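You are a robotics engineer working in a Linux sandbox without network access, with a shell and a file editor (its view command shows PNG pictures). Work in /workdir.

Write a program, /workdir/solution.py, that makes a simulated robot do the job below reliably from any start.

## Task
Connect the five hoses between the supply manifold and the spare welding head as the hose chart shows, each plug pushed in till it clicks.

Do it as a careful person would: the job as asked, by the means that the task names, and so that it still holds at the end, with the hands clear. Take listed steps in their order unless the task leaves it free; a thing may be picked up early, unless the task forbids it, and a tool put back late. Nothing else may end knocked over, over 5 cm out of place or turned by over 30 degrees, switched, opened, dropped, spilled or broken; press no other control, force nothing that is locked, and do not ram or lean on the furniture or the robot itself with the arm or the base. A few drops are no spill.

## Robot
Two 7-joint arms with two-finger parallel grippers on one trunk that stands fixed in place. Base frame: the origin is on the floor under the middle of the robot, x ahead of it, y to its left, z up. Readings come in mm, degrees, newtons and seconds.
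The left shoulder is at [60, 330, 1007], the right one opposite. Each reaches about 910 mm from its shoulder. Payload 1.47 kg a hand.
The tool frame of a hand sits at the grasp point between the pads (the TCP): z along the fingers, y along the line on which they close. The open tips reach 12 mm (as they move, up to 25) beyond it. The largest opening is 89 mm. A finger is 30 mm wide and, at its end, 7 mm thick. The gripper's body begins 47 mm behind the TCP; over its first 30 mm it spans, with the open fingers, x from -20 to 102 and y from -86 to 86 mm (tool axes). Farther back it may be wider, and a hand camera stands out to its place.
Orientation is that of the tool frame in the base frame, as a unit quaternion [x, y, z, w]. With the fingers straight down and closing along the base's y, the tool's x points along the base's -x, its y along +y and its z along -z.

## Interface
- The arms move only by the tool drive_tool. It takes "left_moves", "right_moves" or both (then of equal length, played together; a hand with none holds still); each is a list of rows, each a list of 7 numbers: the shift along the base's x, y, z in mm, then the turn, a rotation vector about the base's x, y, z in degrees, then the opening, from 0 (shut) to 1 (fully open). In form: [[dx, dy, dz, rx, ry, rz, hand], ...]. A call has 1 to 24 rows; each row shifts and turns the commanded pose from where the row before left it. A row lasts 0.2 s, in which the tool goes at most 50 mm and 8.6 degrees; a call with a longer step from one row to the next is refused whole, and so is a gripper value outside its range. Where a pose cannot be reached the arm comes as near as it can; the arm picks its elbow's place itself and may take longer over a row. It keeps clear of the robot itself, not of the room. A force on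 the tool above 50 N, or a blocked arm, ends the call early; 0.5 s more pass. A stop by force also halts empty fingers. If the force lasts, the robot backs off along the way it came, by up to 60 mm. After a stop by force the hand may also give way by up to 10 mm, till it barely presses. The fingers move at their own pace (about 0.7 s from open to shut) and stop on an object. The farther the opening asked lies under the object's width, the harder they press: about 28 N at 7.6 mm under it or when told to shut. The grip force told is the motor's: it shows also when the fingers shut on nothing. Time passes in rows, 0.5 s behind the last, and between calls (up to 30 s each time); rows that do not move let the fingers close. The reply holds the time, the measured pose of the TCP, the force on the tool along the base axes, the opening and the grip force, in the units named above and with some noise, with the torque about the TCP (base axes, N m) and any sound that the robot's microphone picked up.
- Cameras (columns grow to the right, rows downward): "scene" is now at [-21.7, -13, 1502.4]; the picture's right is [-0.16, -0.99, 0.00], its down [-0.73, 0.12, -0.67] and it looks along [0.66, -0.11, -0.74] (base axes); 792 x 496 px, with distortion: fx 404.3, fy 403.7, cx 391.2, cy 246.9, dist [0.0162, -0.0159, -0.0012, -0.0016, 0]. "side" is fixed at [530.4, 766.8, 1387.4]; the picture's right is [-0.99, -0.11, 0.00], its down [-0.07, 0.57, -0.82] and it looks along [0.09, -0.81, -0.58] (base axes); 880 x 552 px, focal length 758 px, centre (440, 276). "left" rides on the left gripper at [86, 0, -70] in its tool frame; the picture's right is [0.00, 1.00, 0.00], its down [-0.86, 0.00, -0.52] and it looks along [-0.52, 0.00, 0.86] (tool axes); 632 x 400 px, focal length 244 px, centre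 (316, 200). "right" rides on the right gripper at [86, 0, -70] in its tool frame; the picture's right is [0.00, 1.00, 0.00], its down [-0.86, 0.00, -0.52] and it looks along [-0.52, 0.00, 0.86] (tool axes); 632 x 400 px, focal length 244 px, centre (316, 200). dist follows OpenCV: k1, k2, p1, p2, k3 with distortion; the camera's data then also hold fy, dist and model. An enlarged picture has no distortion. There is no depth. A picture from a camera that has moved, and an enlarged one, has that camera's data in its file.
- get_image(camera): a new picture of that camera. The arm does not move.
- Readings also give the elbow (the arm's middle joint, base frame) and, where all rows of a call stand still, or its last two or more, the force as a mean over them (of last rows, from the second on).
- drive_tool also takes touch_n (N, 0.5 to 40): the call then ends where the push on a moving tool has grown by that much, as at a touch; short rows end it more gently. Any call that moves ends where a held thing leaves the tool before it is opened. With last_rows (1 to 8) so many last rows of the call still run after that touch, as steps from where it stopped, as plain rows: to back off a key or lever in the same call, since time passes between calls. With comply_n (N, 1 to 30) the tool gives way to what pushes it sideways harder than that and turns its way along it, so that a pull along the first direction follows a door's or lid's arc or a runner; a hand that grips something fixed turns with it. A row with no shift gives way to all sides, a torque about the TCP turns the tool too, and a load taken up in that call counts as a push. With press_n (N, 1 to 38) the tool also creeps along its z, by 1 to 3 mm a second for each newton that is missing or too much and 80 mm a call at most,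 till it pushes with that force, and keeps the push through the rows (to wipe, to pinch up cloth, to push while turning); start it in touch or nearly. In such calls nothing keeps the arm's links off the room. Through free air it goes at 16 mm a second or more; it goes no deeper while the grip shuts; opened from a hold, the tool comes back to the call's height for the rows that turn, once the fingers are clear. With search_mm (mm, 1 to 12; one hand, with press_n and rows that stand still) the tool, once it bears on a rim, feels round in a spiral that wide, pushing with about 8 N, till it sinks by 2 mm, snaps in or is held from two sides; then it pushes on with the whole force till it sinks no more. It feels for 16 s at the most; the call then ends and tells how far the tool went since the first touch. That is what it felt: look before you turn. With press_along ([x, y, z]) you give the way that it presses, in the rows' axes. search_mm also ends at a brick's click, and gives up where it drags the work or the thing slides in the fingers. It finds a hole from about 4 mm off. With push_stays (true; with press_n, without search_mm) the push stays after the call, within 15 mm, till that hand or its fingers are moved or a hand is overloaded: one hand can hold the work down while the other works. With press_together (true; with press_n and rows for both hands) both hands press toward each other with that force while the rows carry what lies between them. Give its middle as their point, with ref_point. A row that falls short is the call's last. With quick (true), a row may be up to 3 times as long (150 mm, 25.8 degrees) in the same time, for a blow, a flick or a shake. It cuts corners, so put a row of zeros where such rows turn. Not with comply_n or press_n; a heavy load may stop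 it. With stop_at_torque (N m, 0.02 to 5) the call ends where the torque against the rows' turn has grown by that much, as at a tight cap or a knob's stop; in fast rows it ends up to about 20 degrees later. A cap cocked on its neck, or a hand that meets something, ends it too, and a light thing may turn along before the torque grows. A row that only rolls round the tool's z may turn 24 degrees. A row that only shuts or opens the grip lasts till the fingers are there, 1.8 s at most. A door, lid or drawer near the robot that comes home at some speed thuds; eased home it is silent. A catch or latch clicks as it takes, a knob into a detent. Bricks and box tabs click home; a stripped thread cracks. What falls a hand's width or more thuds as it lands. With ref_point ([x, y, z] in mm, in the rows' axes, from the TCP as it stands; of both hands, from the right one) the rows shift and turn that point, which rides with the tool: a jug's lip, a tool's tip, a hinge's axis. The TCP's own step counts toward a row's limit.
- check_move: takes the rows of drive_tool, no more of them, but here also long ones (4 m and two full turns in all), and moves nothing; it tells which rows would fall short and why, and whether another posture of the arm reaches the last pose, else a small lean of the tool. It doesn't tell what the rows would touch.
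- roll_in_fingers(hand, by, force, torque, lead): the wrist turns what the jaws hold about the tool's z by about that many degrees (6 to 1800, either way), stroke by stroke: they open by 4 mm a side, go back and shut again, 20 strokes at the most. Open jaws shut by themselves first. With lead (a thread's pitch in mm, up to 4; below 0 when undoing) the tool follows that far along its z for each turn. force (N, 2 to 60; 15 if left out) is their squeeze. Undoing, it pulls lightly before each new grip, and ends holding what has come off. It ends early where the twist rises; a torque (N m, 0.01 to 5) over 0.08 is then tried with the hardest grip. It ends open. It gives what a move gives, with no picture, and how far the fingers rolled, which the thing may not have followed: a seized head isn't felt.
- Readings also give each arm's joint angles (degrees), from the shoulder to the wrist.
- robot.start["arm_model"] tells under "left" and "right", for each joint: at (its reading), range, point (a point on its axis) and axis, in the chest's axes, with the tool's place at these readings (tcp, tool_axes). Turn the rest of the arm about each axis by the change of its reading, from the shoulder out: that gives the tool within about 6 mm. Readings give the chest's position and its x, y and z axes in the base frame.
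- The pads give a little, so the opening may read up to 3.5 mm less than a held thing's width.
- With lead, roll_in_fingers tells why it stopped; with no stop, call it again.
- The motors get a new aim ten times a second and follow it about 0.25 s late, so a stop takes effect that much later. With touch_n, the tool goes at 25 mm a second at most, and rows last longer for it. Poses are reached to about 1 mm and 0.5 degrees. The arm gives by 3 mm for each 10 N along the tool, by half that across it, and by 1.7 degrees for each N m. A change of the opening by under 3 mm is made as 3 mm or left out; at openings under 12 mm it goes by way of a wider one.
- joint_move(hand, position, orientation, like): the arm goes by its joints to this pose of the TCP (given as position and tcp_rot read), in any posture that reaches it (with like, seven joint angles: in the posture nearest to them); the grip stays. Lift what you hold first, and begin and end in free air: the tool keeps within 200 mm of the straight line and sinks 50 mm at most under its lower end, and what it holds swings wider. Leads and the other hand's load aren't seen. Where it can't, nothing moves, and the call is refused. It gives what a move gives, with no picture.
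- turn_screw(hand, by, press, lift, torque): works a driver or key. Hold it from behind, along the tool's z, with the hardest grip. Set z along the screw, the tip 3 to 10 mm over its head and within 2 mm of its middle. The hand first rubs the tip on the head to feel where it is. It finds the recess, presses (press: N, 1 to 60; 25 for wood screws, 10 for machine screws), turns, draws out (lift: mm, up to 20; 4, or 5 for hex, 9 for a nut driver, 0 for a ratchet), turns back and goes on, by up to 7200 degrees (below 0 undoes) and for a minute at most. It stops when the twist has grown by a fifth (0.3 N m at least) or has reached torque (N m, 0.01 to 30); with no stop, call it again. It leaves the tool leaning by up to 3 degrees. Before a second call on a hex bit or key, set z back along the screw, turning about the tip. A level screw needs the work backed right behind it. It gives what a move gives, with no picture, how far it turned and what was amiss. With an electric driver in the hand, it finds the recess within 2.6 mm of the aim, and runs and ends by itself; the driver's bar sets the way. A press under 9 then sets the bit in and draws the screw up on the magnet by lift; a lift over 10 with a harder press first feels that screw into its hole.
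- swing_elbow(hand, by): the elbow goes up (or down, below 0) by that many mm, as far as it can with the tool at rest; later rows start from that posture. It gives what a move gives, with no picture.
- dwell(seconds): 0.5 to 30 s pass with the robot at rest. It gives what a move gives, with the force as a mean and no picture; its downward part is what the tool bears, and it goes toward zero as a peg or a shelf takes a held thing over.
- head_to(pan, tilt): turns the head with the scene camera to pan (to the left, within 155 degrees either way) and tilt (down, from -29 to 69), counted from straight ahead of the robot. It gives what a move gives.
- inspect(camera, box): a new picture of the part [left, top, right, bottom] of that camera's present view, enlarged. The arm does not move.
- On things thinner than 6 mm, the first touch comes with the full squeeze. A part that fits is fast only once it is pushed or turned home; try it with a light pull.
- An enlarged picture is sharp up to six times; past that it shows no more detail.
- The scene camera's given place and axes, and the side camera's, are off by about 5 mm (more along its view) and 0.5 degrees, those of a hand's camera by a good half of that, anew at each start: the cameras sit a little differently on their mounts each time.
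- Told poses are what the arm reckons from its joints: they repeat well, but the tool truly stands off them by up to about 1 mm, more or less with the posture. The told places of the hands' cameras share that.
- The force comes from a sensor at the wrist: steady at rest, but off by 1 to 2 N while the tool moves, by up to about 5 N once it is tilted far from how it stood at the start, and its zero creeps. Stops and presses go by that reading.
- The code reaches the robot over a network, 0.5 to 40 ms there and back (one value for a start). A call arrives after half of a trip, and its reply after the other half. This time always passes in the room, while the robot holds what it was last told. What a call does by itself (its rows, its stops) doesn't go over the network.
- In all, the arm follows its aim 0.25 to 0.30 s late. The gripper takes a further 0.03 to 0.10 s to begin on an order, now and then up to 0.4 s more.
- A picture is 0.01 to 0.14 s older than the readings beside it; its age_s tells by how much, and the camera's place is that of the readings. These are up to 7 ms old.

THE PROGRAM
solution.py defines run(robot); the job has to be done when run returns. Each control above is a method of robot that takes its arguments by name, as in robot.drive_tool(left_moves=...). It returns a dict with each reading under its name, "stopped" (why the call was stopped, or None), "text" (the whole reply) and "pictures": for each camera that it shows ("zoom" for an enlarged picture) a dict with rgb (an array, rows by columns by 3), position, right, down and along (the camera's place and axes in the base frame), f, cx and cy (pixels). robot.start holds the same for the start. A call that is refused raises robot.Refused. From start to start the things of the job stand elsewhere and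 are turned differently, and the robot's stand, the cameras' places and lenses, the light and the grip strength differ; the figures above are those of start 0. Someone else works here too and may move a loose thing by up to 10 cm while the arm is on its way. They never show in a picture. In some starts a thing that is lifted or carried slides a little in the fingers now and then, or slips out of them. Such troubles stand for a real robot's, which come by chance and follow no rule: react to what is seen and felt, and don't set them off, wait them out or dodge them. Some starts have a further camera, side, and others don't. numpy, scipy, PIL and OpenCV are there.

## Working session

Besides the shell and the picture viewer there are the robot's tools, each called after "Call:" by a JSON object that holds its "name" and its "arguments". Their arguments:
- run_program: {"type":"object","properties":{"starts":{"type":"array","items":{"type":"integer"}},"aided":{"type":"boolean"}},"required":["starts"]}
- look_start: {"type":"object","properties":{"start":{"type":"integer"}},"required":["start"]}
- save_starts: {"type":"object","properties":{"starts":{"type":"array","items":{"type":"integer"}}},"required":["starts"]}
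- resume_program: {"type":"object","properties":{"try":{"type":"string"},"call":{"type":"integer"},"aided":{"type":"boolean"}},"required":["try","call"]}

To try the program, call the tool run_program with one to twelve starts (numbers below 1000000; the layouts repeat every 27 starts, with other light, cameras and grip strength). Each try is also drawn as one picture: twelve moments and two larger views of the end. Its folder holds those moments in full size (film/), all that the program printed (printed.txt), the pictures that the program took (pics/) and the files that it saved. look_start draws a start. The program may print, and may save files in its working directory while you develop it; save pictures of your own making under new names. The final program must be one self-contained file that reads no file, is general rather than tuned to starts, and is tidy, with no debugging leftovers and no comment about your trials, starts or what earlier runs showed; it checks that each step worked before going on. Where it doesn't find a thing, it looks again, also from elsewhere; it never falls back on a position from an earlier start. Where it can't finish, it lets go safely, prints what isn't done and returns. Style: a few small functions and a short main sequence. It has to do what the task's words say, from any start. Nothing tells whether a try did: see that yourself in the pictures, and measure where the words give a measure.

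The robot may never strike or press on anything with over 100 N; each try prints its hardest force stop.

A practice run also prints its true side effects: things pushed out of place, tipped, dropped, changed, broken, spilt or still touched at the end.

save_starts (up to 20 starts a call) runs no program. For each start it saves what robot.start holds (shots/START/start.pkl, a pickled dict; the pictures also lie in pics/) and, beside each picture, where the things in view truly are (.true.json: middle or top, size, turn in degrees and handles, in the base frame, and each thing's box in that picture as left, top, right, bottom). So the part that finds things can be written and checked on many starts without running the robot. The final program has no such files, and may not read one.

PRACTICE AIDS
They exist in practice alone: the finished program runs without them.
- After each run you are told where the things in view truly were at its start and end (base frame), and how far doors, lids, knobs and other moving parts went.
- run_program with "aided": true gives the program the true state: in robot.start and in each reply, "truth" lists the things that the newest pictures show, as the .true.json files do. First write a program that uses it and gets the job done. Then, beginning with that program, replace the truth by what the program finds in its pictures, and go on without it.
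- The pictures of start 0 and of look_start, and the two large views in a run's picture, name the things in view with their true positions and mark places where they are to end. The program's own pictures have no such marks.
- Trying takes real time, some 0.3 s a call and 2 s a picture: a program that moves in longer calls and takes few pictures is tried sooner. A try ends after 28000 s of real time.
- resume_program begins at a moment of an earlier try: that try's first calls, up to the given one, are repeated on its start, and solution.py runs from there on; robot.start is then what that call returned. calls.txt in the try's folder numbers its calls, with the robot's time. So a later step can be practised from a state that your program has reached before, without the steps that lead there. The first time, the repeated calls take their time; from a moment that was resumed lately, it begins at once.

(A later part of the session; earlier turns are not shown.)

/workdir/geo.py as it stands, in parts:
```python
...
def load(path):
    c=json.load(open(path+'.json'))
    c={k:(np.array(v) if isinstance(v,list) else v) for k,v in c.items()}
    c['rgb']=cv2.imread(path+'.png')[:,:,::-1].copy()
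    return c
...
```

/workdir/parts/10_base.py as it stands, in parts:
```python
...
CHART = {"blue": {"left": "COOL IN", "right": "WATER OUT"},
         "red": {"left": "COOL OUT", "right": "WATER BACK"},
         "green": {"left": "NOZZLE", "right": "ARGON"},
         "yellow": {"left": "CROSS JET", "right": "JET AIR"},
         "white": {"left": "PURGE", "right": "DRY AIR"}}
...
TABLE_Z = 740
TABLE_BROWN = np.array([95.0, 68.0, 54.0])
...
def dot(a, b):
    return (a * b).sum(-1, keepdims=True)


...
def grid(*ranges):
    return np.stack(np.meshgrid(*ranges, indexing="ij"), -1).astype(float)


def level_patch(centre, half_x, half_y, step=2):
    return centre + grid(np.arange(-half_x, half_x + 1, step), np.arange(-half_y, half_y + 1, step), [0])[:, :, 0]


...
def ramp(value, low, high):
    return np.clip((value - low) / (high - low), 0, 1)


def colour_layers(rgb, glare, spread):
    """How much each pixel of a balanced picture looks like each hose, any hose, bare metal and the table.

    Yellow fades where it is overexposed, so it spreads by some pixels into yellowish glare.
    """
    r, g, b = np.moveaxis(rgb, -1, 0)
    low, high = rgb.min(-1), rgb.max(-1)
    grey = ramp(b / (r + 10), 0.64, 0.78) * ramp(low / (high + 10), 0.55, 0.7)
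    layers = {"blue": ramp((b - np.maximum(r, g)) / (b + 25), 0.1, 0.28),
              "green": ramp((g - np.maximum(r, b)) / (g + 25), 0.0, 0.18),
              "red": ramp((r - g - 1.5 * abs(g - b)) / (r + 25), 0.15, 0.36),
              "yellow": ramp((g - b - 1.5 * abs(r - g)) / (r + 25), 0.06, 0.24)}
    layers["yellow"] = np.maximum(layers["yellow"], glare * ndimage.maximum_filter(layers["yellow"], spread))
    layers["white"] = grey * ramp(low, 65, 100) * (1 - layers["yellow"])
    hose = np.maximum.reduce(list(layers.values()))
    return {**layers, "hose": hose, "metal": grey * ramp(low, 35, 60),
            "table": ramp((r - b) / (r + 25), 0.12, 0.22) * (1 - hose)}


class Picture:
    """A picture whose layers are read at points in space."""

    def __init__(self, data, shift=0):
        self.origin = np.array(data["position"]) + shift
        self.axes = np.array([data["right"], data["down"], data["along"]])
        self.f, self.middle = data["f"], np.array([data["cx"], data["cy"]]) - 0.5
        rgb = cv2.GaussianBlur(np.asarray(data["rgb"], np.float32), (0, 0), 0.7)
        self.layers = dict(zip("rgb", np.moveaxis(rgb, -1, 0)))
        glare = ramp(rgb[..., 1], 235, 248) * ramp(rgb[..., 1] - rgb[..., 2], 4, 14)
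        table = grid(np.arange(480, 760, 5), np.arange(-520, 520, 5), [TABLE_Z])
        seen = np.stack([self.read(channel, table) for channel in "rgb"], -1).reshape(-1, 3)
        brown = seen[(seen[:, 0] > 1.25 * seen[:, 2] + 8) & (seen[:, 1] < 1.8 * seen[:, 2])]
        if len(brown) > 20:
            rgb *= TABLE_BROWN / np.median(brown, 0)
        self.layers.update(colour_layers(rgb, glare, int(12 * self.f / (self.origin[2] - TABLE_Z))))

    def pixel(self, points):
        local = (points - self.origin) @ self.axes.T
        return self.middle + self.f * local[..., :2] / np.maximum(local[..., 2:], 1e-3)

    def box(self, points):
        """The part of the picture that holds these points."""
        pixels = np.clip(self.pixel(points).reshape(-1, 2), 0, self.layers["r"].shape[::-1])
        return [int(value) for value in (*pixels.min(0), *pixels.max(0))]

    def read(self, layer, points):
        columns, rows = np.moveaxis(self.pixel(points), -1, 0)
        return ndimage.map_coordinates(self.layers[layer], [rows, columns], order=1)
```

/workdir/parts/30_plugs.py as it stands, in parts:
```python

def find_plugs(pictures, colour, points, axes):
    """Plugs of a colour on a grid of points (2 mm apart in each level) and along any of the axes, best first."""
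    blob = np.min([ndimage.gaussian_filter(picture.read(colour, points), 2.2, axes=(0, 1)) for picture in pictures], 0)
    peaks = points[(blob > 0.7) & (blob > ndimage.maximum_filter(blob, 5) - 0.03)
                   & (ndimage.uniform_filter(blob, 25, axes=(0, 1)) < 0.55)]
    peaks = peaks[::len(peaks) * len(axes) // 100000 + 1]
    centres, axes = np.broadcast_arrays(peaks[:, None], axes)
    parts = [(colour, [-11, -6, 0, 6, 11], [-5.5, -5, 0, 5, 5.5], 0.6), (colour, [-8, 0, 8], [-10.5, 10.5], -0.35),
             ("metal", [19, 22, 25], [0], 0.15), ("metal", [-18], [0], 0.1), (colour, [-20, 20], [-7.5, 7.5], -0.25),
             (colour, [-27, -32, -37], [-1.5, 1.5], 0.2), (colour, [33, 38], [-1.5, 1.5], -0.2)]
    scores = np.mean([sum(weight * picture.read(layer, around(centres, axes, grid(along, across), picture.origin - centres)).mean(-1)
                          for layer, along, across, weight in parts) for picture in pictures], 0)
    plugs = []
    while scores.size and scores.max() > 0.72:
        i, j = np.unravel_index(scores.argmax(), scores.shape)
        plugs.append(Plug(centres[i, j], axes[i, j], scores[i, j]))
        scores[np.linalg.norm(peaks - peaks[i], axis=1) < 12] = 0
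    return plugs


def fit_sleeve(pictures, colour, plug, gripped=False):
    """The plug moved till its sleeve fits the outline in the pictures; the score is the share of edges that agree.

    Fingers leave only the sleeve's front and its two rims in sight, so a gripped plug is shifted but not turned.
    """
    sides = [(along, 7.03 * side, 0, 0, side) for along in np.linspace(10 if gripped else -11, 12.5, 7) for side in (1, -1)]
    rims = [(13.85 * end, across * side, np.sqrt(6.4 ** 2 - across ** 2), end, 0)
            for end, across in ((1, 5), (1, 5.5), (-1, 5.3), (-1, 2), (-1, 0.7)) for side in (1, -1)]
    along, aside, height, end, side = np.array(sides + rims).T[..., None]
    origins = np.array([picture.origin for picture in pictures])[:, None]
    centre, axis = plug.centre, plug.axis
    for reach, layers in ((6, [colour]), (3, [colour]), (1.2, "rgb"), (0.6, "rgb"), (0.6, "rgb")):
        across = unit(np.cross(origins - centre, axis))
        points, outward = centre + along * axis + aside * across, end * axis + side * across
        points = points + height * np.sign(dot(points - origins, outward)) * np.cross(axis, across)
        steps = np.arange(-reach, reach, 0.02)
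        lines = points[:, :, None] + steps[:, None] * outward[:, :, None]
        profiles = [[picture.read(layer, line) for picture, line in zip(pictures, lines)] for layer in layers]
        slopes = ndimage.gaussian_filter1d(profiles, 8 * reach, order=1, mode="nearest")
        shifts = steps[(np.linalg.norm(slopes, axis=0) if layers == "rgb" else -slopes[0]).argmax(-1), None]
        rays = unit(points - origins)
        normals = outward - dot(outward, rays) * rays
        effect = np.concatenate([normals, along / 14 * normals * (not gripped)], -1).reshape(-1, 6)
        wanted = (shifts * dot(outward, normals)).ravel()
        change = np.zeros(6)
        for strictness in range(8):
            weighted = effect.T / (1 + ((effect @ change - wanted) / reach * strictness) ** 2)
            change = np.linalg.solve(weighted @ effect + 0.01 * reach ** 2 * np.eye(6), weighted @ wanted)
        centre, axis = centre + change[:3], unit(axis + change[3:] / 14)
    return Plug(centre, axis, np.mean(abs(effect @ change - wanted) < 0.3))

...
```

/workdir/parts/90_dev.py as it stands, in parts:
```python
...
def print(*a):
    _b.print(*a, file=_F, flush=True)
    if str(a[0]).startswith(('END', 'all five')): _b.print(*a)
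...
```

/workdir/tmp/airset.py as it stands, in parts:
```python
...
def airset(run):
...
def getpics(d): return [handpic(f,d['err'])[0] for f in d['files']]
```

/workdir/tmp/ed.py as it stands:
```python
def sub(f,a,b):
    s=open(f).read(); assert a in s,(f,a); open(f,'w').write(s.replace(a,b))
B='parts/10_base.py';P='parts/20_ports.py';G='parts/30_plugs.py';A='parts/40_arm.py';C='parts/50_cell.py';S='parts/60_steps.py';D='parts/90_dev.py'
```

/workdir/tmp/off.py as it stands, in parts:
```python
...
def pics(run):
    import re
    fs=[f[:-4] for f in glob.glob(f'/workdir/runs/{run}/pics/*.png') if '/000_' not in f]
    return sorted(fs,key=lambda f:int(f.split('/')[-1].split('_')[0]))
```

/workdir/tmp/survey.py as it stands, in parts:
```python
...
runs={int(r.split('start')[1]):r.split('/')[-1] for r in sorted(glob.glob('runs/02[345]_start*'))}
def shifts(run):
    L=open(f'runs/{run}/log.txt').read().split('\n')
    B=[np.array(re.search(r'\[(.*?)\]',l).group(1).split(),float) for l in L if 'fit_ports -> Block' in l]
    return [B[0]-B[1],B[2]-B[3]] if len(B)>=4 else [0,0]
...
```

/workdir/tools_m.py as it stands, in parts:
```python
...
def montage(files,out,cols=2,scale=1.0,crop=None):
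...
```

View /workdir/tmp/a.png

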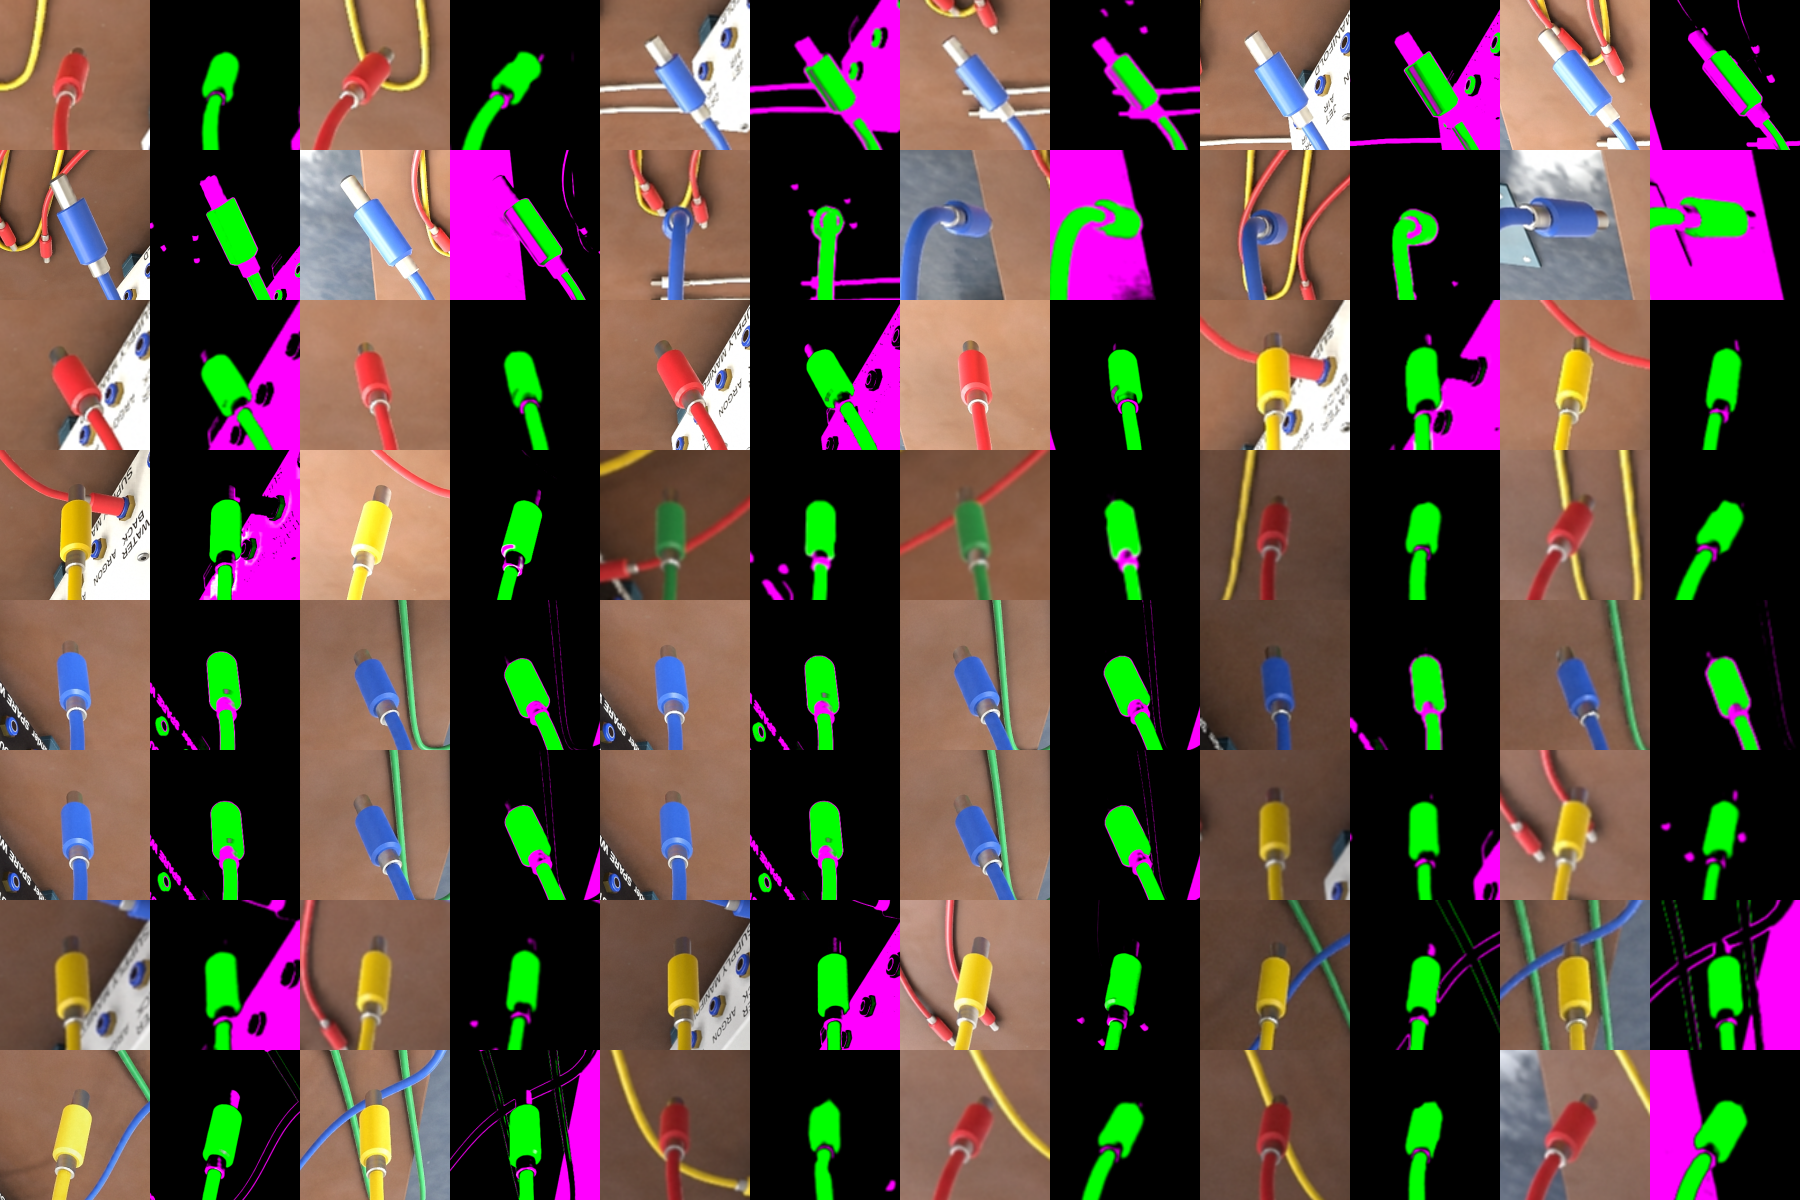

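```bash
cd /workdir && mkdir -p old/parts_v4 && cp parts/* old/parts_v4/ && python3 - <<'EOF'
exec(open('tmp/ed.py').read())
sub(G,'''for end, across in ((1, 5), (1, 5.5), (-1, 5.3), (-1, 2), (-1, 0.7))''','''for end, across in ((1, 5.2), (1, 5.7), (-1, 5.3), (-1, 2), (-1, 0.7))''')
sub(G,'''        points, outward = centre + along * axis + aside * across, end * axis + side * across
''','''        facing = np.sign(dot(origins - centre, axis))  # the tip or the hose hides the middle of the nearer rim
        points, outward = centre + facing * along * axis + aside * across, facing * end * axis + side * across
''')
sub(G,"along / 14 * normals * (not gripped)","facing * along / 14 * normals * (not gripped)")
sub(G,'def find_plugs(pictures, colour, points, axes):','def find_plugs(pictures, colour, points, axes, least=0.72):')
sub(G,'(blob > 0.7)','(blob > least)')
sub(G,'scores.max() > 0.72','scores.max() > least')
EOF
cat > tmp/t1.py <<'EOF'
exec(open('tmp/airset.py').read())
D=sum([airset(f'027_start{s}') for s in (0,5,10,13)],[])
axes = Rotation.from_euler("yz", grid([90, 72, 54,36,18], np.arange(0, 360, 30)).reshape(-1, 2), degrees=True).apply(X)
E=[]
for d in D:
    t=np.array(d['truth'][1][1],float)
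    if np.abs(np.array(d['truth'][0][1])-t).max()>1: continue
    P=getpics(d);c=d['colour']
    space=t+grid(*[np.arange(-80,81,2)]*2,np.arange(-80,81,4))
    pl=find_plugs(P,c,space,axes,0.55)
    o='%s %s tilt%d '%(d['files'][0][9:-5].replace('/pics',''),c,d['truth'][1][2])
    if pl:
        f=fit_sleeve(P,c,pl[0]); e=f.centre+6*f.axis-t; tilt=np.degrees(np.arccos(-f.axis[2]))
        o+='s%s fit%.2f E%s tilt %.0f'%([round(float(p.score),2) for p in pl[:3]],f.score,e.round(1),tilt); E.append([*e,tilt-d['truth'][1][2]])
    if not pl or pl[0].score<0.75 or f.score<0.65 or abs(e).max()>4 or len(pl)>1: print(o)
E=np.array(E);print(len(E),np.median(E,0),np.percentile(abs(E),90,axis=0))
EOF
time python3 tmp/t1.py
```

```text
runs/027_start0/091 red tilt24 s[0.78, 0.66, 0.55] fit0.92 E[-1.5  1.  -0.4] tilt 25
runs/027_start0/124 blue tilt42 s[0.97, 0.82, 0.8] fit0.88 E[ 0.9 -1.7  0.7] tilt 41
runs/027_start0/129 blue tilt42 s[0.86, 0.68] fit0.92 E[ 1.9 -1.9 -0.3] tilt 42
runs/027_start0/150 blue tilt54 s[0.84, 0.68, 0.64] fit0.85 E[-0.9  0.6 -0.1] tilt 58
runs/027_start0/154 blue tilt54 s[0.66] fit0.83 E[-0.1 -0.  -0.8] tilt 54
runs/027_start0/343 red tilt24 s[0.97, 0.76, 0.69] fit0.92 E[ 0.7 -2.9  0.4] tilt 26
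runs/027_start0/347 red tilt24 s[0.92, 0.62] fit1.00 E[ 1.5 -1.9  0.4] tilt 25
runs/027_start0/392 yellow tilt6 s[0.8] fit0.85 E[ 0.4 -2.  -4.5] tilt 6
runs/027_start0/414 yellow tilt3 s[0.87, 0.74] fit0.98 E[ 2.3 -1.3 -1.2] tilt 4
runs/027_start0/485 green tilt5 s[0.84, 0.78] fit0.83 E[ 1.4 -2.4  0. ] tilt 2
runs/027_start5/102 blue tilt12 s[0.9, 0.63, 0.55] fit0.96 E[1.  1.9 0.3] tilt 13
runs/027_start5/161 blue tilt12 s[0.85, 0.69, 0.58] fit1.00 E[0.7 0.9 2.2] tilt 11
runs/027_start5/214 blue tilt12 s[0.81, 0.61] fit0.94 E[0.5 2.  0.2] tilt 11
runs/027_start5/267 blue tilt12 s[0.86, 0.61] fit0.98 E[1.3 1.9 0.9] tilt 12
runs/027_start5/339 yellow tilt5 s[0.77, 0.63] fit0.94 E[-1.1  1.2 -0.4] tilt 5
runs/027_start5/395 yellow tilt5 s[0.8, 0.74] fit0.98 E[1.  1.4 0.6] tilt 5
runs/027_start5/399 yellow tilt5 s[0.81, 0.71] fit1.00 E[0.4 0.4 0.9] tilt 5
runs/027_start5/448 red tilt19 s[0.82, 0.62] fit0.94 E[-0.2 -2.1 -2.7] tilt 21
runs/027_start5/539 green tilt5 s[0.9, 0.62] fit0.94 E[ 1.1  3.7 -1.9] tilt 4
runs/027_start5/543 green tilt5 s[0.95, 0.68] fit0.92 E[ 1.   0.6 -0.5] tilt 5
runs/027_start5/610 green tilt8 s[0.89, 0.75] fit0.81 E[2.  2.3 0.3] tilt 6
runs/027_start10/055 blue tilt5 s[0.86, 0.74, 0.61] fit1.00 E[-2.1 -0.3  0.6] tilt 4
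runs/027_start10/109 red tilt5 s[0.84, 0.69] fit0.83 E[1.3 1.7 1. ] tilt 8
runs/027_start10/151 red tilt5 s[0.85, 0.74, 0.61] fit0.85 E[ 2.3 -1.2 -2.8] tilt 6
runs/027_start10/155 red tilt5 s[0.85, 0.64] fit0.96 E[ 2.6 -0.8 -1.3] tilt 5
runs/027_start10/226 blue tilt5 s[0.86, 0.78, 0.59] fit0.96 E[-1.9 -0.4  1. ] tilt 5
runs/027_start10/264 yellow tilt5 s[0.75] fit0.94 E[1.9 4.7 3.7] tilt 4
runs/027_start10/363 yellow tilt6 s[0.83, 0.63] fit0.98 E[1.2 1.2 0.2] tilt 5
runs/027_start10/381 yellow tilt5 s[0.82, 0.75] fit0.96 E[-2.   0.2 -0.3] tilt 5
runs/027_start10/385 yellow tilt5 s[0.79, 0.59] fit0.92 E[-0.7  1.4 -2. ] tilt 5
runs/027_start10/440 yellow tilt5 s[0.63] fit0.67 E[ -2.7  14.  -15.9] tilt 9
runs/027_start10/550 green tilt5 s[0.82, 0.67] fit0.83 E[ 2.2 -1.6 -1.3] tilt 2
runs/027_start10/554 green tilt5 s[0.87, 0.58] fit1.00 E[ 2.5 -0.1 -0.9] tilt 4
runs/027_start10/604 white tilt5 s[0.97, 0.85] fit0.98 E[ 2.   0.4 -1.2] tilt 6
runs/027_start10/608 white tilt5 s[0.96, 0.82] fit1.00 E[ 1.7  0.4 -1.2] tilt 5
runs/027_start13/055 red tilt5 s[0.79, 0.68] fit0.81 E[ 0.9 -0.   0.7] tilt 7
runs/027_start13/116 red tilt5 s[0.81, 0.63] fit0.83 E[0.3 1.8 1.1] tilt 4
runs/027_start13/157 blue tilt5 s[0.85, 0.77] fit0.94 E[ 1.9 -0.2 -1.5] tilt 5
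runs/027_start13/217 red tilt5 s[0.84, 0.74] fit0.85 E[ 0.9 -0.4  0.3] tilt 3
runs/027_start13/306 yellow tilt5 s[0.76, 0.61] fit0.92 E[ 0.6 -3.4 -1. ] tilt 7
runs/027_start13/339 yellow tilt5 s[0.77, 0.66] fit0.94 E[ 1.  -1.9 -1.4] tilt 5
runs/027_start13/343 yellow tilt5 s[0.74] fit0.98 E[0.5 1.  0.6] tilt 5
runs/027_start13/364 yellow tilt9 s[0.94, 0.72] fit0.98 E[ 1.4  0.2 -1.6] tilt 9
runs/027_start13/538 green tilt5 s[0.88, 0.75] fit0.90 E[ 1.4  0.3 -3.4] tilt 3
55 [ 0.95234991  0.24060377 -0.26111888 -0.00904698] [2.13196159 2.37061239 3.01808174 2.53505464]
real	0m10.298s
user	0m10.047s
sys	0m0.187s
```

```bash
cd /workdir && for s in 0 5 10 13; do echo == $s; grep -n -B6 'plug is not where' runs/027_start$s/log.txt | grep 'inspect\|setback\|fit_sleeve\|_spot' | awk '{print substr($0,1,140)}' | grep -v "1[34][0-9][0-9]\.0\]" | grep -B3 setback | grep -v '^--' | grep -B1 -A2 'inspect' | grep -v "9[0-9][0-9]\.0\], [0-9]*), (" ; done 2>&1 | cut -c1-150 | head -60
```

```text
== 0
285:setback: the blue plug is not where it should be
677-      .556 inspect left p114 [('b', [408.0, -24.0, 7.0], 90), ('b', [376.0, -175.0, 7.0], 90), ('g', [501.0, 210.0, 7.0], 89), ('g', [26
679-      .558 inspect left p115 [('b', [408.0, -24.0, 7.0], 90), ('b', [376.0, -175.0, 7.0], 90), ('g', [501.0, 210.0, 7.0], 89), ('g', [26
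680:setback: the white plug is not where it should be
707-      .583 inspect left p119 [('b', [408.0, -24.0, 7.0], 90), ('b', [376.0, -175.0, 7.0], 90), ('g', [501.0, 210.0, 7.0], 89), ('g', [26
709-      .585 inspect left p120 [('b', [408.0, -24.0, 7.0], 90), ('b', [376.0, -175.0, 7.0], 90), ('g', [501.0, 210.0, 7.0], 89), ('g', [26
710:setback: the white plug is not where it should be
== 5
== 10
268-  #224 t589 fit_sleeve -> Plug([599.5 -68.2 914.2] yaw-19.9 pitch-85.3 0.94) ERR [2.  4.6 2.2] tilt 5
270-      .226 inspect left p57 [('b', [442.0, 162.0, 728.0], 71), ('b', [567.0, 245.0, 751.0], 69), ('r', [716.0, 220.0, 798.0], 90), ('y',
272-      .228 inspect left p58 [('b', [442.0, 162.0, 728.0], 71), ('b', [567.0, 245.0, 751.0], 69), ('r', [716.0, 220.0, 798.0], 90), ('y',
273:setback: the yellow plug is not where it should be
302-      .255 inspect left p62 [('b', [442.0, 162.0, 728.0], 71), ('b', [567.0, 245.0, 751.0], 69), ('r', [716.0, 220.0, 798.0], 90), ('y',
304-      .257 inspect left p63 [('b', [442.0, 162.0, 728.0], 71), ('b', [567.0, 245.0, 751.0], 69), ('r', [716.0, 220.0, 798.0], 90), ('y',
305:setback: the yellow plug is not where it should be
333-      .283 inspect left p67 [('b', [442.0, 162.0, 728.0], 71), ('b', [567.0, 245.0, 751.0], 69), ('r', [716.0, 220.0, 798.0], 90), ('y',
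335-      .285 inspect left p68 [('b', [442.0, 162.0, 728.0], 71), ('b', [567.0, 245.0, 751.0], 69), ('r', [716.0, 220.0, 798.0], 90), ('y',
336:setback: the yellow plug is not where it should be
463-      .386 inspect right p86 [('b', [442.0, 161.0, 728.0], 71), ('b', [566.0, 244.0, 751.0], 68), ('r', [716.0, 220.0, 798.0], 91), ('y'
465-      .388 inspect right p87 [('b', [442.0, 161.0, 728.0], 71), ('b', [566.0, 244.0, 751.0], 68), ('r', [716.0, 220.0, 798.0], 91), ('y'
466:setback: the yellow plug is not where it should be
== 13
459-  #365 t1005 confirm_spot -> Spot(5.1 yellow right->plug [ 612. -170.] az-53 tilt12 Plug([ 613.8 -173.1  747. ] yaw-52.5 pitch0.0 1.05))
461-      .367 inspect right p81 [('r', [717.0, 220.0, 798.0], 90), ('y', [717.0, 124.0, 798.0], 90)]
463-      .369 inspect right p82 [('r', [717.0, 220.0, 798.0], 90), ('y', [717.0, 124.0, 798.0], 90)]
464:setback: the yellow plug is not where it should be
473-  #376 t1019 confirm_spot -> Spot(8.1 yellow right->plug [ 612. -170.] az-53 tilt12 Plug([ 613.8 -173.1  747. ] yaw-52.5 pitch0.0 1.05))
475-      .378 inspect right p86 [('r', [717.0, 220.0, 798.0], 90), ('y', [717.0, 124.0, 798.0], 90)]
477-      .380 inspect right p87 [('r', [717.0, 220.0, 798.0], 90), ('y', [717.0, 124.0, 798.0], 90)]
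478:setback: the yellow plug is not where it should be
487-  #387 t1031 confirm_spot -> Spot(11.1 yellow right->plug [ 612. -170.] az-53 tilt12 Plug([ 613.8 -173.1  747. ] yaw-52.5 pitch0.0 1.05)
489-      .389 inspect right p91 [('r', [717.0, 220.0, 798.0], 90), ('y', [717.0, 124.0, 798.0], 90)]
491-      .391 inspect right p92 [('r', [717.0, 220.0, 798.0], 90), ('y', [717.0, 124.0, 798.0], 90)]
492:setback: the yellow plug is not where it should be
501-  #398 t1042 confirm_spot -> Spot(14.1 yellow right->plug [ 612. -170.] az-53 tilt12 Plug([ 613.8 -173.1  747. ] yaw-52.5 pitch0.0 1.05)
503-      .400 inspect right p96 [('r', [717.0, 220.0, 798.0], 90), ('y', [717.0, 124.0, 798.0], 90)]
505-      .402 inspect right p97 [('r', [717.0, 220.0, 798.0], 90), ('y', [717.0, 124.0, 798.0], 90)]
506:setback: the yellow plug is not where it should be
681-      .545 inspect left p125 [('r', [717.0, 220.0, 798.0], 89), ('g', [471.0, -235.0, 8.0], 82), ('g', [370.0, -319.0, 7.0], 90), ('y', 
683-      .547 inspect left p126 [('r', [717.0, 220.0, 798.0], 89), ('g', [471.0, -235.0, 8.0], 82), ('g', [370.0, -319.0, 7.0], 90), ('y', 
684:setback: the white plug is not where it should be
```

```bash
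cd /workdir && cat > tmp/t2.py <<'EOF'
exec(open('tmp/airset.py').read())
T=[]
for run,idx,c in (('027_start0',(113,114,115),'white'),('027_start13',(80,81,82),'yellow'),('027_start13',(124,125,126),'white')):
    for i in idx:
        p=Picture(load(pics(run)[i]));im=load(pics(run)[i])['rgb'][...,::-1]
        s=300/max(im.shape[:2])
        T+=[cv2.resize(im,None,fx=s,fy=s),cv2.resize((p.layers[c][...,None]*[0,255,0]+p.layers['metal'][...,None]*[255,0,255]).astype(np.uint8),None,fx=s,fy=s)]
montage(T,'tmp/a.png',6)
EOF
python3 tmp/t2.py; grep -n 'confirm_spot.*white' runs/027_start{0,13}/log.txt | cut -c1-170
```

```text
runs/027_start0/log.txt:660:  #540 t1631 confirm_spot -> Spot(3.4 white right->plug [ 637. -423.] az-173 tilt12 Plug([ 633.6 -423.5  747. ] yaw-172.5 pitch0.0 1.05)) 
runs/027_start0/log.txt:696:  #572 t1712 confirm_spot -> Spot(8.0 white right->HOSE95 [ 520. -136.] az142 tilt0 None) 
runs/027_start13/log.txt:664:  #529 t1411 confirm_spot -> Spot(3.5 white right->plug [ 573. -435.] az-173 tilt12 Plug([ 569.6 -435.5  747. ] yaw-172.5 pitch0.0 1.05)) 
```

View /workdir/tmp/a.png

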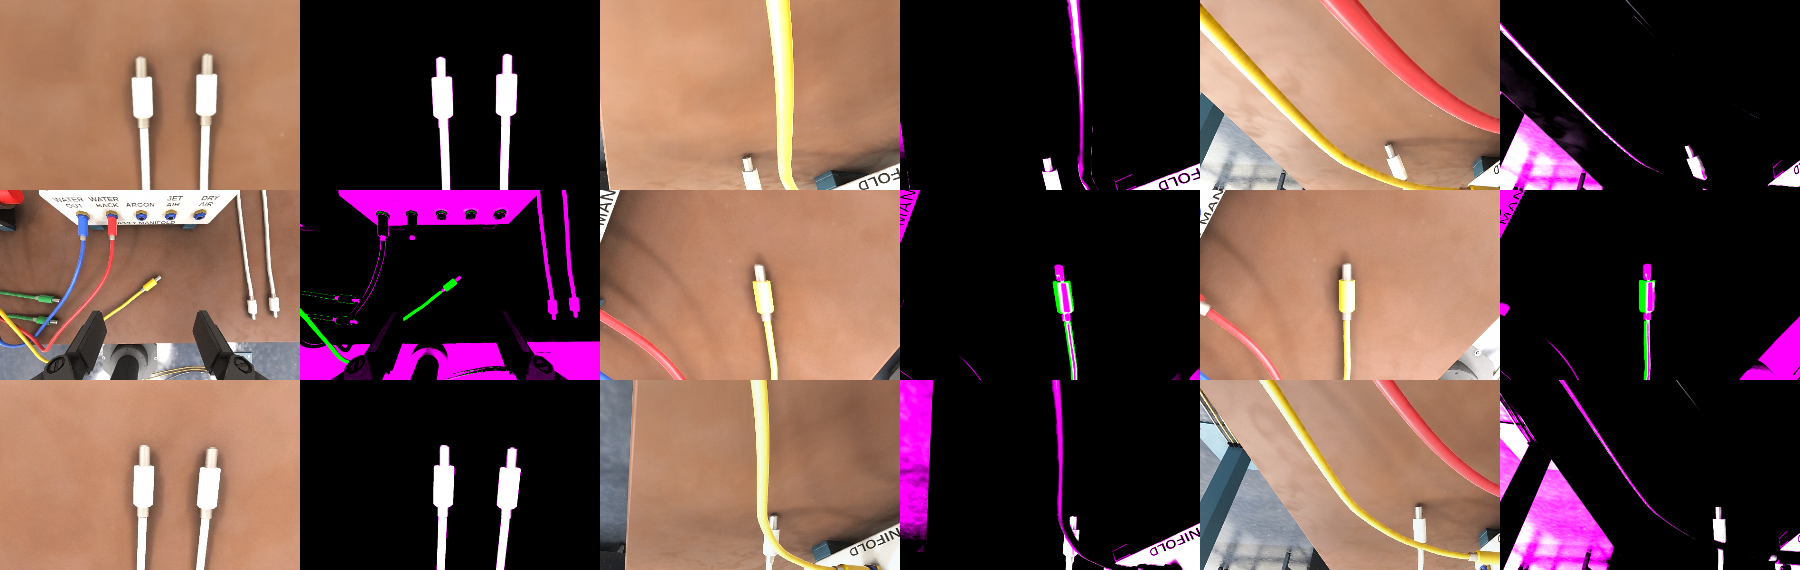

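```bash
cd /workdir && sed -n 668,690p runs/027_start0/log.txt | cut -c1-330; sed -n 674,690p runs/027_start13/log.txt | cut -c1-330
```

```text
      .547 t1643 r n3 d[ -0.9   0.1 -57.7] T7 -> [638.0, -424.4, 812.5] F[0.2, 0.7, 1.2] gap24.8 q[-46, 59, 60, 80, -50, 83, -172] 
      .548 t1648 r n24 d[  0.   -0.2 -49.3] T4 -> [638.2, -425.0, 767.9] F[0.0, 0.5, 1.2] gap24.8 q[-45, 62, 57, 81, -52, 78, -171] ['stopped in row 22 (right hand): TOUCH; the commanded pose now ']
      .549 t1649 r n1 d[0. 0. 0.] -> [638.2, -425.0, 767.9] F[0.3, 0.2, 0.9] gap13.9 q[-45, 62, 57, 81, -52, 78, -171] 
      .550 t1650 r n3 d[ 0.  0. 25.] T7 -> [637.6, -425.3, 792.6] F[0.2, 0.6, 0.4] gap13.9 q[-46, 60, 58, 80, -50, 80, -172] 
      .551 t1659 r n19 d[-27.6   0.3 187.4] T7 -> [609.6, -424.9, 980.1] F[0.3, 0.6, 0.4] gap13.9 q[-50, 45, 69, 74, -41, 98, -176] 
      .552 t1663 r n24 d[ -7.5 146.6 186.6] T7 -> [605.7, -361.3, 1061.9] F[0.1, 0.3, 0.2] gap13.9 q[-15, 56, 54, 21, -37, 132, -158] ['right hand out of reach, approached as far as the arm can: row 11 (row 11: the arm is stretched; short by 5.0 ']
      .553 t1664 r n24 d[ -7.5 146.6 186.6] T7 -> [605.5, -360.0, 1063.1] F[0.3, 0.5, 0.3] gap13.9 q[-15, 56, 54, 21, -36, 131, -157] ['right hand out of reach, approached as far as the arm can: row 1 (row 1: the arm is stretched; short by 9.0 mm']
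      .554 t1671 r n15 d[ -4.7  91.6 116.6] T7 -> [600.9, -269.0, 1180.4] F[0.2, 0.0, 0.6] gap13.9 q[-22, 26, 26, 53, 17, 106, -127] 
      .555 t1675 l n18 d[ 187.5 -650.2 -163.5] -> [528.0, -170.5, 835.4] F[0.8, 0.8, -0.3] gap88.3 q[22, 39, 26, 100, 22, 17, 119] 
      .556 inspect left p114 [('b', [408.0, -24.0, 7.0], 90), ('b', [376.0, -175.0, 7.0], 90), ('g', [501.0, 210.0, 7.0], 89), ('g', [267.0, -21.0, 7.0], 90), ('y', [716.0, -208.0, 798.0], 91), ('w', [593.0, -252.0, 1164.0], 102), ('w', [632.0, -241.0, 757.0], 44)]
      .557 t1676 l n3 d[108.2  18.    1.2] -> [634.7, -153.8, 837.2] F[0.1, -0.1, -0.1] gap88.3 q[21, 52, 21, 76, 18, 31, 117] 
      .558 inspect left p115 [('b', [408.0, -24.0, 7.0], 90), ('b', [376.0, -175.0, 7.0], 90), ('g', [501.0, 210.0, 7.0], 89), ('g', [267.0, -21.0, 7.0], 90), ('y', [716.0, -208.0, 798.0], 91), ('w', [594.0, -252.0, 1164.0], 102), ('w', [632.0, -241.0, 757.0], 44)]
setback: the white plug is not where it should be
      .559 t1677 r n1 d[0. 0. 0.] T7 -> [601.2, -268.7, 1180.2] F[0.2, 0.4, 0.5] gap13.9 q[-22, 26, 26, 53, 17, 106, -127] 
      .560 t1685 r n24 d[   5.3   17.2 -186.1] T7 -> [606.5, -251.5, 993.4] F[0.3, 0.3, 0.8] gap13.9 q[-12, 8, 23, 106, -9, 57, -3] 
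      .561 t1691 r n16 d[   3.5   11.5 -124.1] T7 -> [609.5, -240.8, 868.3] F[0.1, 0.5, 0.3] gap13.9 q[-2, 23, 13, 105, -6, 53, 73] 
      .562 t1694 r n9 d[  0.5   0.8 -83.3] T7 -> [609.7, -239.9, 784.6] F[0.2, 0.5, 0.7] gap13.9 q[-3, 31, 13, 108, -10, 42, 76] 
      .563 t1696 l n3 d[ 0.   0.  62.8] -> [635.4, -153.4, 900.0] F[0.5, 0.1, -0.2] gap88.7 q[22, 46, 20, 75, 18, 37, 120] 
      .564 t1700 l n18 d[-295.4  633.4  100. ] -> [340.4, 480.6, 1001.0] F[0.6, -0.1, 0.1] gap88.3 q[-22, -32, -5, 140, -3, 71, -26] 
      .565 t1701 r n1 d[0. 0. 0.] -> [609.8, -239.9, 784.4] F[0.1, 0.5, 0.8] gap24.8 q[-3, 31, 13, 107, -10, 43, 76] 
      .566 t1705 r n10 d[ 0.2 -0.1 90. ] T7 -> [609.5, -239.7, 874.9] F[0.0, 0.7, 0.7] gap24.8 q[-3, 23, 14, 104, -6, 55, 74] 
      .567 t1706 r n2 d[ 0.   0.  25.1] -> [609.7, -239.6, 900.2] F[0.0, 0.3, 0.7] gap24.8 q[-3, 21, 14, 102, -6, 58, 73] 
      .568 t1709 r n10 d[-269.7 -240.4   99.8] -> [339.8, -479.1, 999.8] F[0.5, 0.6, 1.0] gap88.3 q[-18, -32, -8, 140, -5, 71, -24] 
      .538 t1430 r n1 d[0. 0. 0.] -> [581.1, -434.1, 767.8] F[-0.8, 0.1, 0.8] gap14.0 q[-50, 49, 50, 98, -42, 68, -170] 
      .539 t1431 r n3 d[ 0.  0. 25.] T7 -> [580.4, -434.2, 792.4] F[-0.8, -0.3, 0.3] gap14.0 q[-51, 46, 51, 98, -40, 70, -171] 
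      .540 t1439 r n19 d[  0.7   0.1 187.6] T7 -> [580.3, -433.8, 980.9] F[-0.8, 0.0, 0.0] gap14.0 q[-55, 37, 66, 83, -33, 94, -176] 
      .541 t1446 r n24 d[  3.7 150.  186.3] T7 -> [582.6, -344.0, 1089.8] F[-0.9, 0.1, -0.6] gap14.0 q[-16, 53, 50, 21, -26, 135, -144] ['right hand out of reach, approached as far as the arm can: row 15 (row 15: the arm is stretched; short by 9.0 ']
      .542 t1446 r n24 d[  3.7 150.  186.3] T7 -> [581.4, -342.5, 1092.4] F[-1.2, 0.0, -0.5] gap14.0 q[-15, 53, 49, 20, -25, 135, -144] ['right hand out of reach, approached as far as the arm can: row 1 (row 1: the arm is stretched; short by 8.0 mm']
      .543 t1453 r n15 d[  2.3  93.8 116.5] T7 -> [584.2, -248.2, 1208.8] F[-1.1, 0.7, -0.6] gap14.0 q[-26, 23, 31, 56, 23, 105, -116] 
      .544 t1457 l n17 d[ 171.6 -631.  -135. ] -> [511.4, -150.7, 865.6] F[0.6, 0.8, 1.8] gap88.9 q[12, 34, 36, 108, 14, 17, 126] 
      .545 inspect left p125 [('r', [717.0, 220.0, 798.0], 89), ('g', [471.0, -235.0, 8.0], 82), ('g', [370.0, -319.0, 7.0], 90), ('y', [714.0, -208.0, 798.0], 90), ('w', [576.0, -227.0, 1194.0], 108), ('w', [636.0, -218.0, 758.0], 39)]
      .546 t1458 l n3 d[108.1  19.   -0.6] -> [618.8, -132.0, 865.4] F[0.0, 0.5, 1.7] gap88.9 q[11, 46, 32, 86, 8, 29, 123] 
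      .547 inspect left p126 [('r', [717.0, 220.0, 798.0], 89), ('g', [471.0, -235.0, 8.0], 82), ('g', [370.0, -319.0, 7.0], 90), ('y', [714.0, -208.0, 798.0], 90), ('w', [576.0, -228.0, 1194.0], 108), ('w', [636.0, -218.0, 758.0], 39)]
setback: the white plug is not where it should be
      .548 t1459 r n1 d[0. 0. 0.] T7 -> [584.3, -248.3, 1208.6] F[-0.5, 0.6, -0.6] gap14.0 q[-26, 23, 31, 56, 23, 105, -116] 
      .549 t1468 r n24 d[  16.2    5.2 -213.9] T7 -> [601.2, -243.4, 995.6] F[-0.4, 0.2, 0.4] gap14.0 q[-20, 7, 33, 108, -12, 56, 11] 
      .550 t1474 r n14 d[   9.5    3.1 -124.7] T7 -> [610.9, -240.6, 870.1] F[-0.9, 0.0, -0.2] gap14.0 q[-13, 24, 25, 104, -12, 54, 78] 
      .551 t1478 r n9 d[ -0.9   0.6 -85.1] T7 -> [610.5, -239.8, 784.9] F[-0.3, 0.2, 0.4] gap14.0 q[-10, 33, 21, 106, -16, 44, 80] 
      .552 t1479 l n2 d[ 0.   0.  34.6] -> [619.1, -131.3, 899.1] F[0.2, 1.0, 1.4] gap88.9 q[12, 43, 31, 85, 9, 33, 124] 
      .553 t1483 l n17 d[-279.1  611.3  100.9] -> [339.9, 480.2, 999.8] F[0.2, 1.0, 1.9] gap88.9 q[-37, -32, 7, 140, 4, 71, -32] 
```

```bash
cd /workdir && cat > tmp/t2.py <<'EOF'
exec(open('tmp/airset.py').read())
T=[]
for i in (81,82):
    c=load(pics('027_start13')[i]);p=Picture(c);u,v=p.pixel(np.array([613.8,-173.1,747])).astype(int)
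    print(c['rgb'].shape,c['f'],u,v)
    for k in range(-30,31,4): print(k,c['rgb'][v,u+k],'%.2f'%p.layers['yellow'][v,u+k],end=' | ')
    print()
    T+=[cv2.resize(c['rgb'][v-90:v+90,u-60:u+60,::-1],None,fx=3,fy=3)]
montage(T,'tmp/a.png',6)
EOF
python3 tmp/t2.py
```

```text
(400, 632, 3) 516.8 345 215
-30 [158 111  88] 0.00 | -26 [144 100  77] 0.00 | -22 [126  89  53] 0.00 | -18 [255 254 124] 1.00 | -14 [252 253 173] 1.00 | -10 [255 255 214] 1.00 | -6 [255 255 240] 1.00 | -2 [255 253 252] 0.00 | 2 [253 254 254] 0.00 | 6 [255 255 251] 0.05 | 10 [254 253 218] 1.00 | 14 [255 254 164] 1.00 | 18 [130  90  54] 0.00 | 22 [145 101  79] 0.00 | 26 [165 115  87] 0.00 | 30 [181 127  95] 0.00 | 
(400, 632, 3) 519.5 310 213
-30 [147 106  86] 0.00 | -26 [129  93  75] 0.00 | -22 [107  76  59] 0.00 | -18 [163 125  43] 0.25 | -14 [252 233  53] 1.00 | -10 [255 255 120] 1.00 | -6 [253 255 173] 1.00 | -2 [253 253 214] 1.00 | 2 [255 255 254] 0.01 | 6 [255 255 255] 0.00 | 10 [255 255 251] 0.10 | 14 [255 255 226] 0.52 | 18 [177 127  96] 0.00 | 22 [179 131 102] 0.00 | 26 [186 136 106] 0.00 | 30 [200 145 114] 0.00 | 
```

View /workdir/tmp/a.png

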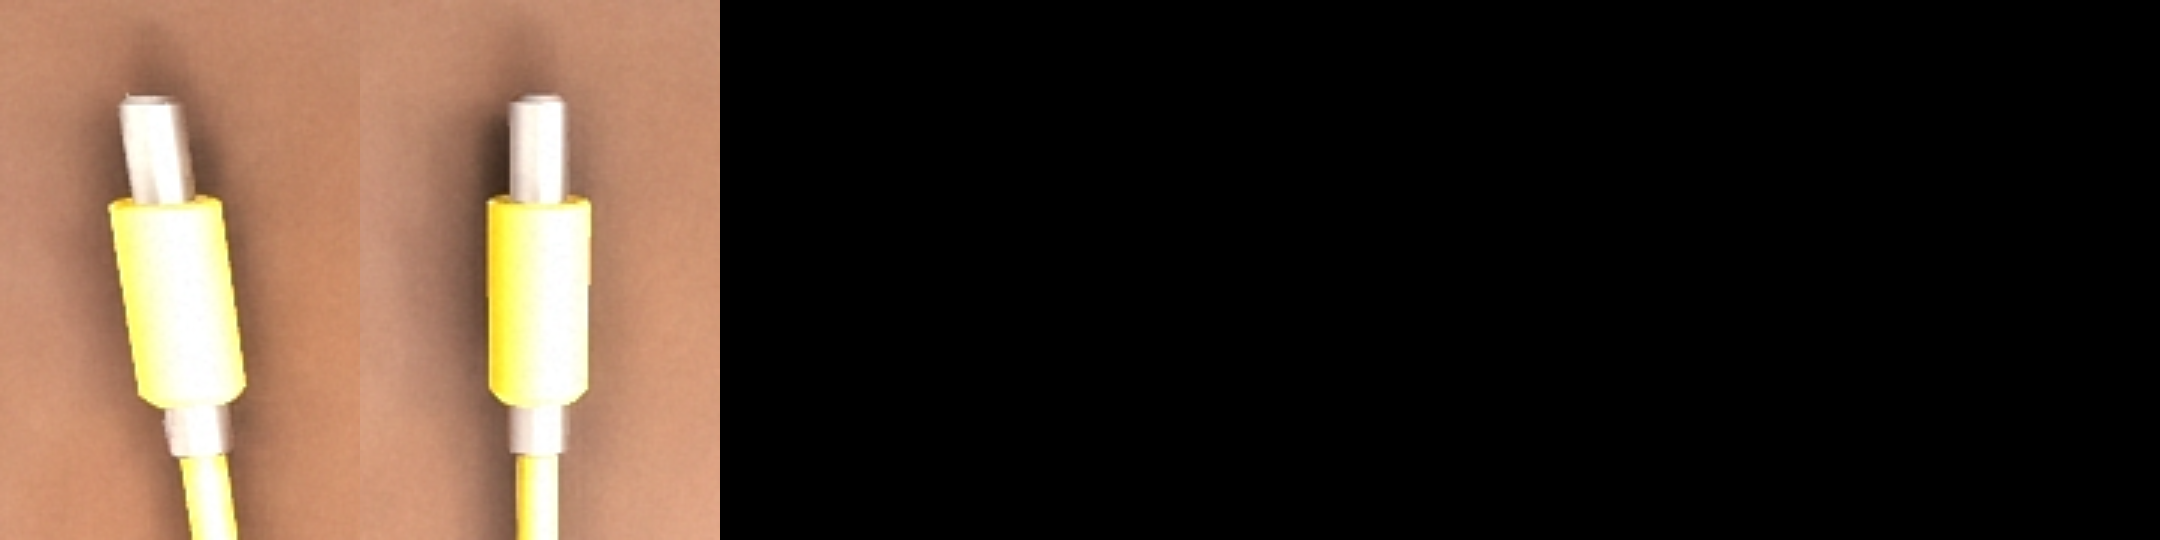

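```bash
cd /workdir && python3 - <<'EOF'
exec(open('tmp/ed.py').read())
s=open(P).read()
a=s.index('def colour_layers');b=s.index('class Picture')
s=s[:a]+'''def colour_layers(raw, balance, spread):
    """How much each pixel looks like each hose, any hose, bare metal and the table.

    Colours fade where they are overexposed, so they spread by some pixels into glare.
    """
    rgb = raw * balance
    r, g, b = np.moveaxis(rgb, -1, 0)
    low, high = rgb.min(-1), rgb.max(-1)
    grey = ramp(b / (r + 10), 0.64, 0.78) * ramp(low / (high + 10), 0.55, 0.7)
    layers = {"blue": ramp((b - np.maximum(r, g)) / (b + 25), 0.1, 0.28),
              "green": ramp((g - np.maximum(r, b)) / (g + 25), 0.0, 0.18),
              "red": ramp((r - g - 1.5 * abs(g - b)) / (r + 25), 0.15, 0.36),
              "yellow": ramp((g - b - 1.5 * abs(r - g)) / (r + 25), 0.06, 0.24)}
    pale_yellow = ramp(raw[..., :2].min(-1), 232, 246) * ramp(raw[..., 1] - raw[..., 2], 4, 14)
    layers["yellow"] = np.maximum(layers["yellow"], pale_yellow * ndimage.maximum_filter(layers["yellow"], spread))
    for colour, channel in (("yellow", 1), ("blue", 2)):
        layers[colour] = np.maximum(layers[colour], ramp(raw[..., channel], 235, 248) * ndimage.grey_closing(layers[colour], spread))
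    layers["white"] = grey * ramp(low, 65, 100) * (1 - layers["yellow"])
    hose = np.maximum.reduce(list(layers.values()))
    return {**layers, "hose": hose, "metal": grey * ramp(low, 35, 60),
            "table": ramp((r - b) / (r + 25), 0.12, 0.22) * (1 - hose)}


'''+s[b:]
s=s.replace('''        glare = ramp(rgb[..., 1], 235, 248) * ramp(rgb[..., 1] - rgb[..., 2], 4, 14)
''','')
s=s.replace('''        if len(brown) > 20:
            rgb *= TABLE_BROWN / np.median(brown, 0)
        self.layers.update(colour_layers(rgb, glare, int(12 * self.f / (self.origin[2] - TABLE_Z))))
''','''        balance = TABLE_BROWN / np.median(brown, 0) if len(brown) > 20 else 1
        self.layers.update(colour_layers(rgb, np.float32(balance), int(12 * self.f / (self.origin[2] - TABLE_Z))))
''')
open(P,'w').write(s)
EOF
cat > tmp/cover.py <<'EOF'
import sys;sys.path.insert(0,'/workdir/tmp')
from survey import *
import time
area = level_patch(np.array([660, 0, TABLE_Z+5]), 220, 560,1.5)
def pieces(picture, colour, points):
    labels = ndimage.label(picture.read(colour, points) > 0.5, np.ones((3, 3)))[0]
    long = [0] + [np.hypot(*labels[box].shape) > 27 for box in ndimage.find_objects(labels)]
    return labels * np.array(long)[labels]
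def cuts(upper, lower):
    return np.count_nonzero(np.unique(lower[ndimage.maximum_filter(upper, 5) > 0]))
out=[]
for s in range(27):
    fs=pics(runs[s]);sh=shifts(runs[s]); sc=[Picture(load(f),d) for f,d in zip(fs[9:11],sh)]
    t=time.time();o=[]
    for p in sc:
        L={c:pieces(p,c,area) for c in CHART}
        o.append({c[0]:len(np.unique(L[c]))-1 for c in CHART}.values())
        for i,a in enumerate(CHART):
            for b in list(CHART)[:i]:
                u,v=cuts(L[a],L[b]),cuts(L[b],L[a])
                if u: o.append(f'{a[0]}/{b[0]} {u}:{v}' if u>=v else f'{b[0]}/{a[0]} {v}:{u}')
    print(s,' '.join(''.join(map(str,x)) if not isinstance(x,str) else x for x in o),'t%.1f'%(time.time()-t))
EOF
python3 tmp/cover.py
```

```text
0 41425 b/g 3:1 w/r 1:1 24413 w/r 2:2 t0.2
1 331110 y/r 1:1 w/r 1:1 03034 y/r 2:2 w/r 1:1 t0.2
2 533010 g/b 5:1 w/r 1:1 22023 w/r 1:1 w/y 2:2 t0.2
3 32119 g/b 1:1 w/r 1:1 14012 w/r 2:2 t0.2
4 21328 b/g 3:1 w/r 1:1 24142 g/b 1:1 w/r 1:1 t0.2
5 31109 w/r 1:1 04014 w/r 1:1 t0.2
6 33108 w/r 1:1 02012 w/r 1:1 t0.2
7 352311 g/b 2:1 w/r 1:1 04032 t0.2
8 35328 g/b 1:1 b/w 2:1 w/r 1:1 04012 t0.2
9 331210 g/y 2:1 w/r 1:1 13013 y/r 2:1 t0.2
10 111011 w/r 1:1 03012 w/r 1:1 t0.2
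11 33329 w/r 1:1 14013 w/r 1:1 t0.2
12 33408 w/r 1:1 12013 w/y 1:1 t0.2
13 151011 w/r 1:1 04013 w/r 1:1 t0.2
14 41549 b/g 4:2 w/r 1:1 04023 w/r 1:1 t0.2
15 152010 w/r 1:1 03023 r/y 2:1 w/r 1:1 t0.2
16 334011 b/g 4:1 w/r 1:1 23032 r/y 3:1 w/r 1:1 t0.2
17 41309 g/b 3:1 w/r 1:1 04036 r/w 6:2 t0.2
18 354010 g/b 1:1 w/r 1:1 34011 t0.2
19 131310 r/y 2:1 w/r 1:1 04032 y/r 3:3 t0.2
20 541010 g/b 3:1 w/r 1:1 06012 y/r 3:1 w/y 1:1 t0.2
21 41428 g/b 3:3 w/r 1:1 02042 w/r 1:1 t0.2
22 351110 w/r 1:1 07032 y/r 4:2 w/r 1:1 t0.2
23 12307 b/g 2:1 w/r 1:1 04022 y/r 1:1 w/r 1:1 t0.2
24 121211 w/r 1:1 02013 w/r 1:1 t0.2
25 121010 w/r 1:1 05023 y/r 3:1 w/r 1:1 t0.2
26 31449 b/g 4:1 w/r 1:1 03013 w/r 1:1 t0.2Traceback (most recent call last):
  File "<stdin>", line 3, in <module>
ValueError: substring not found
```

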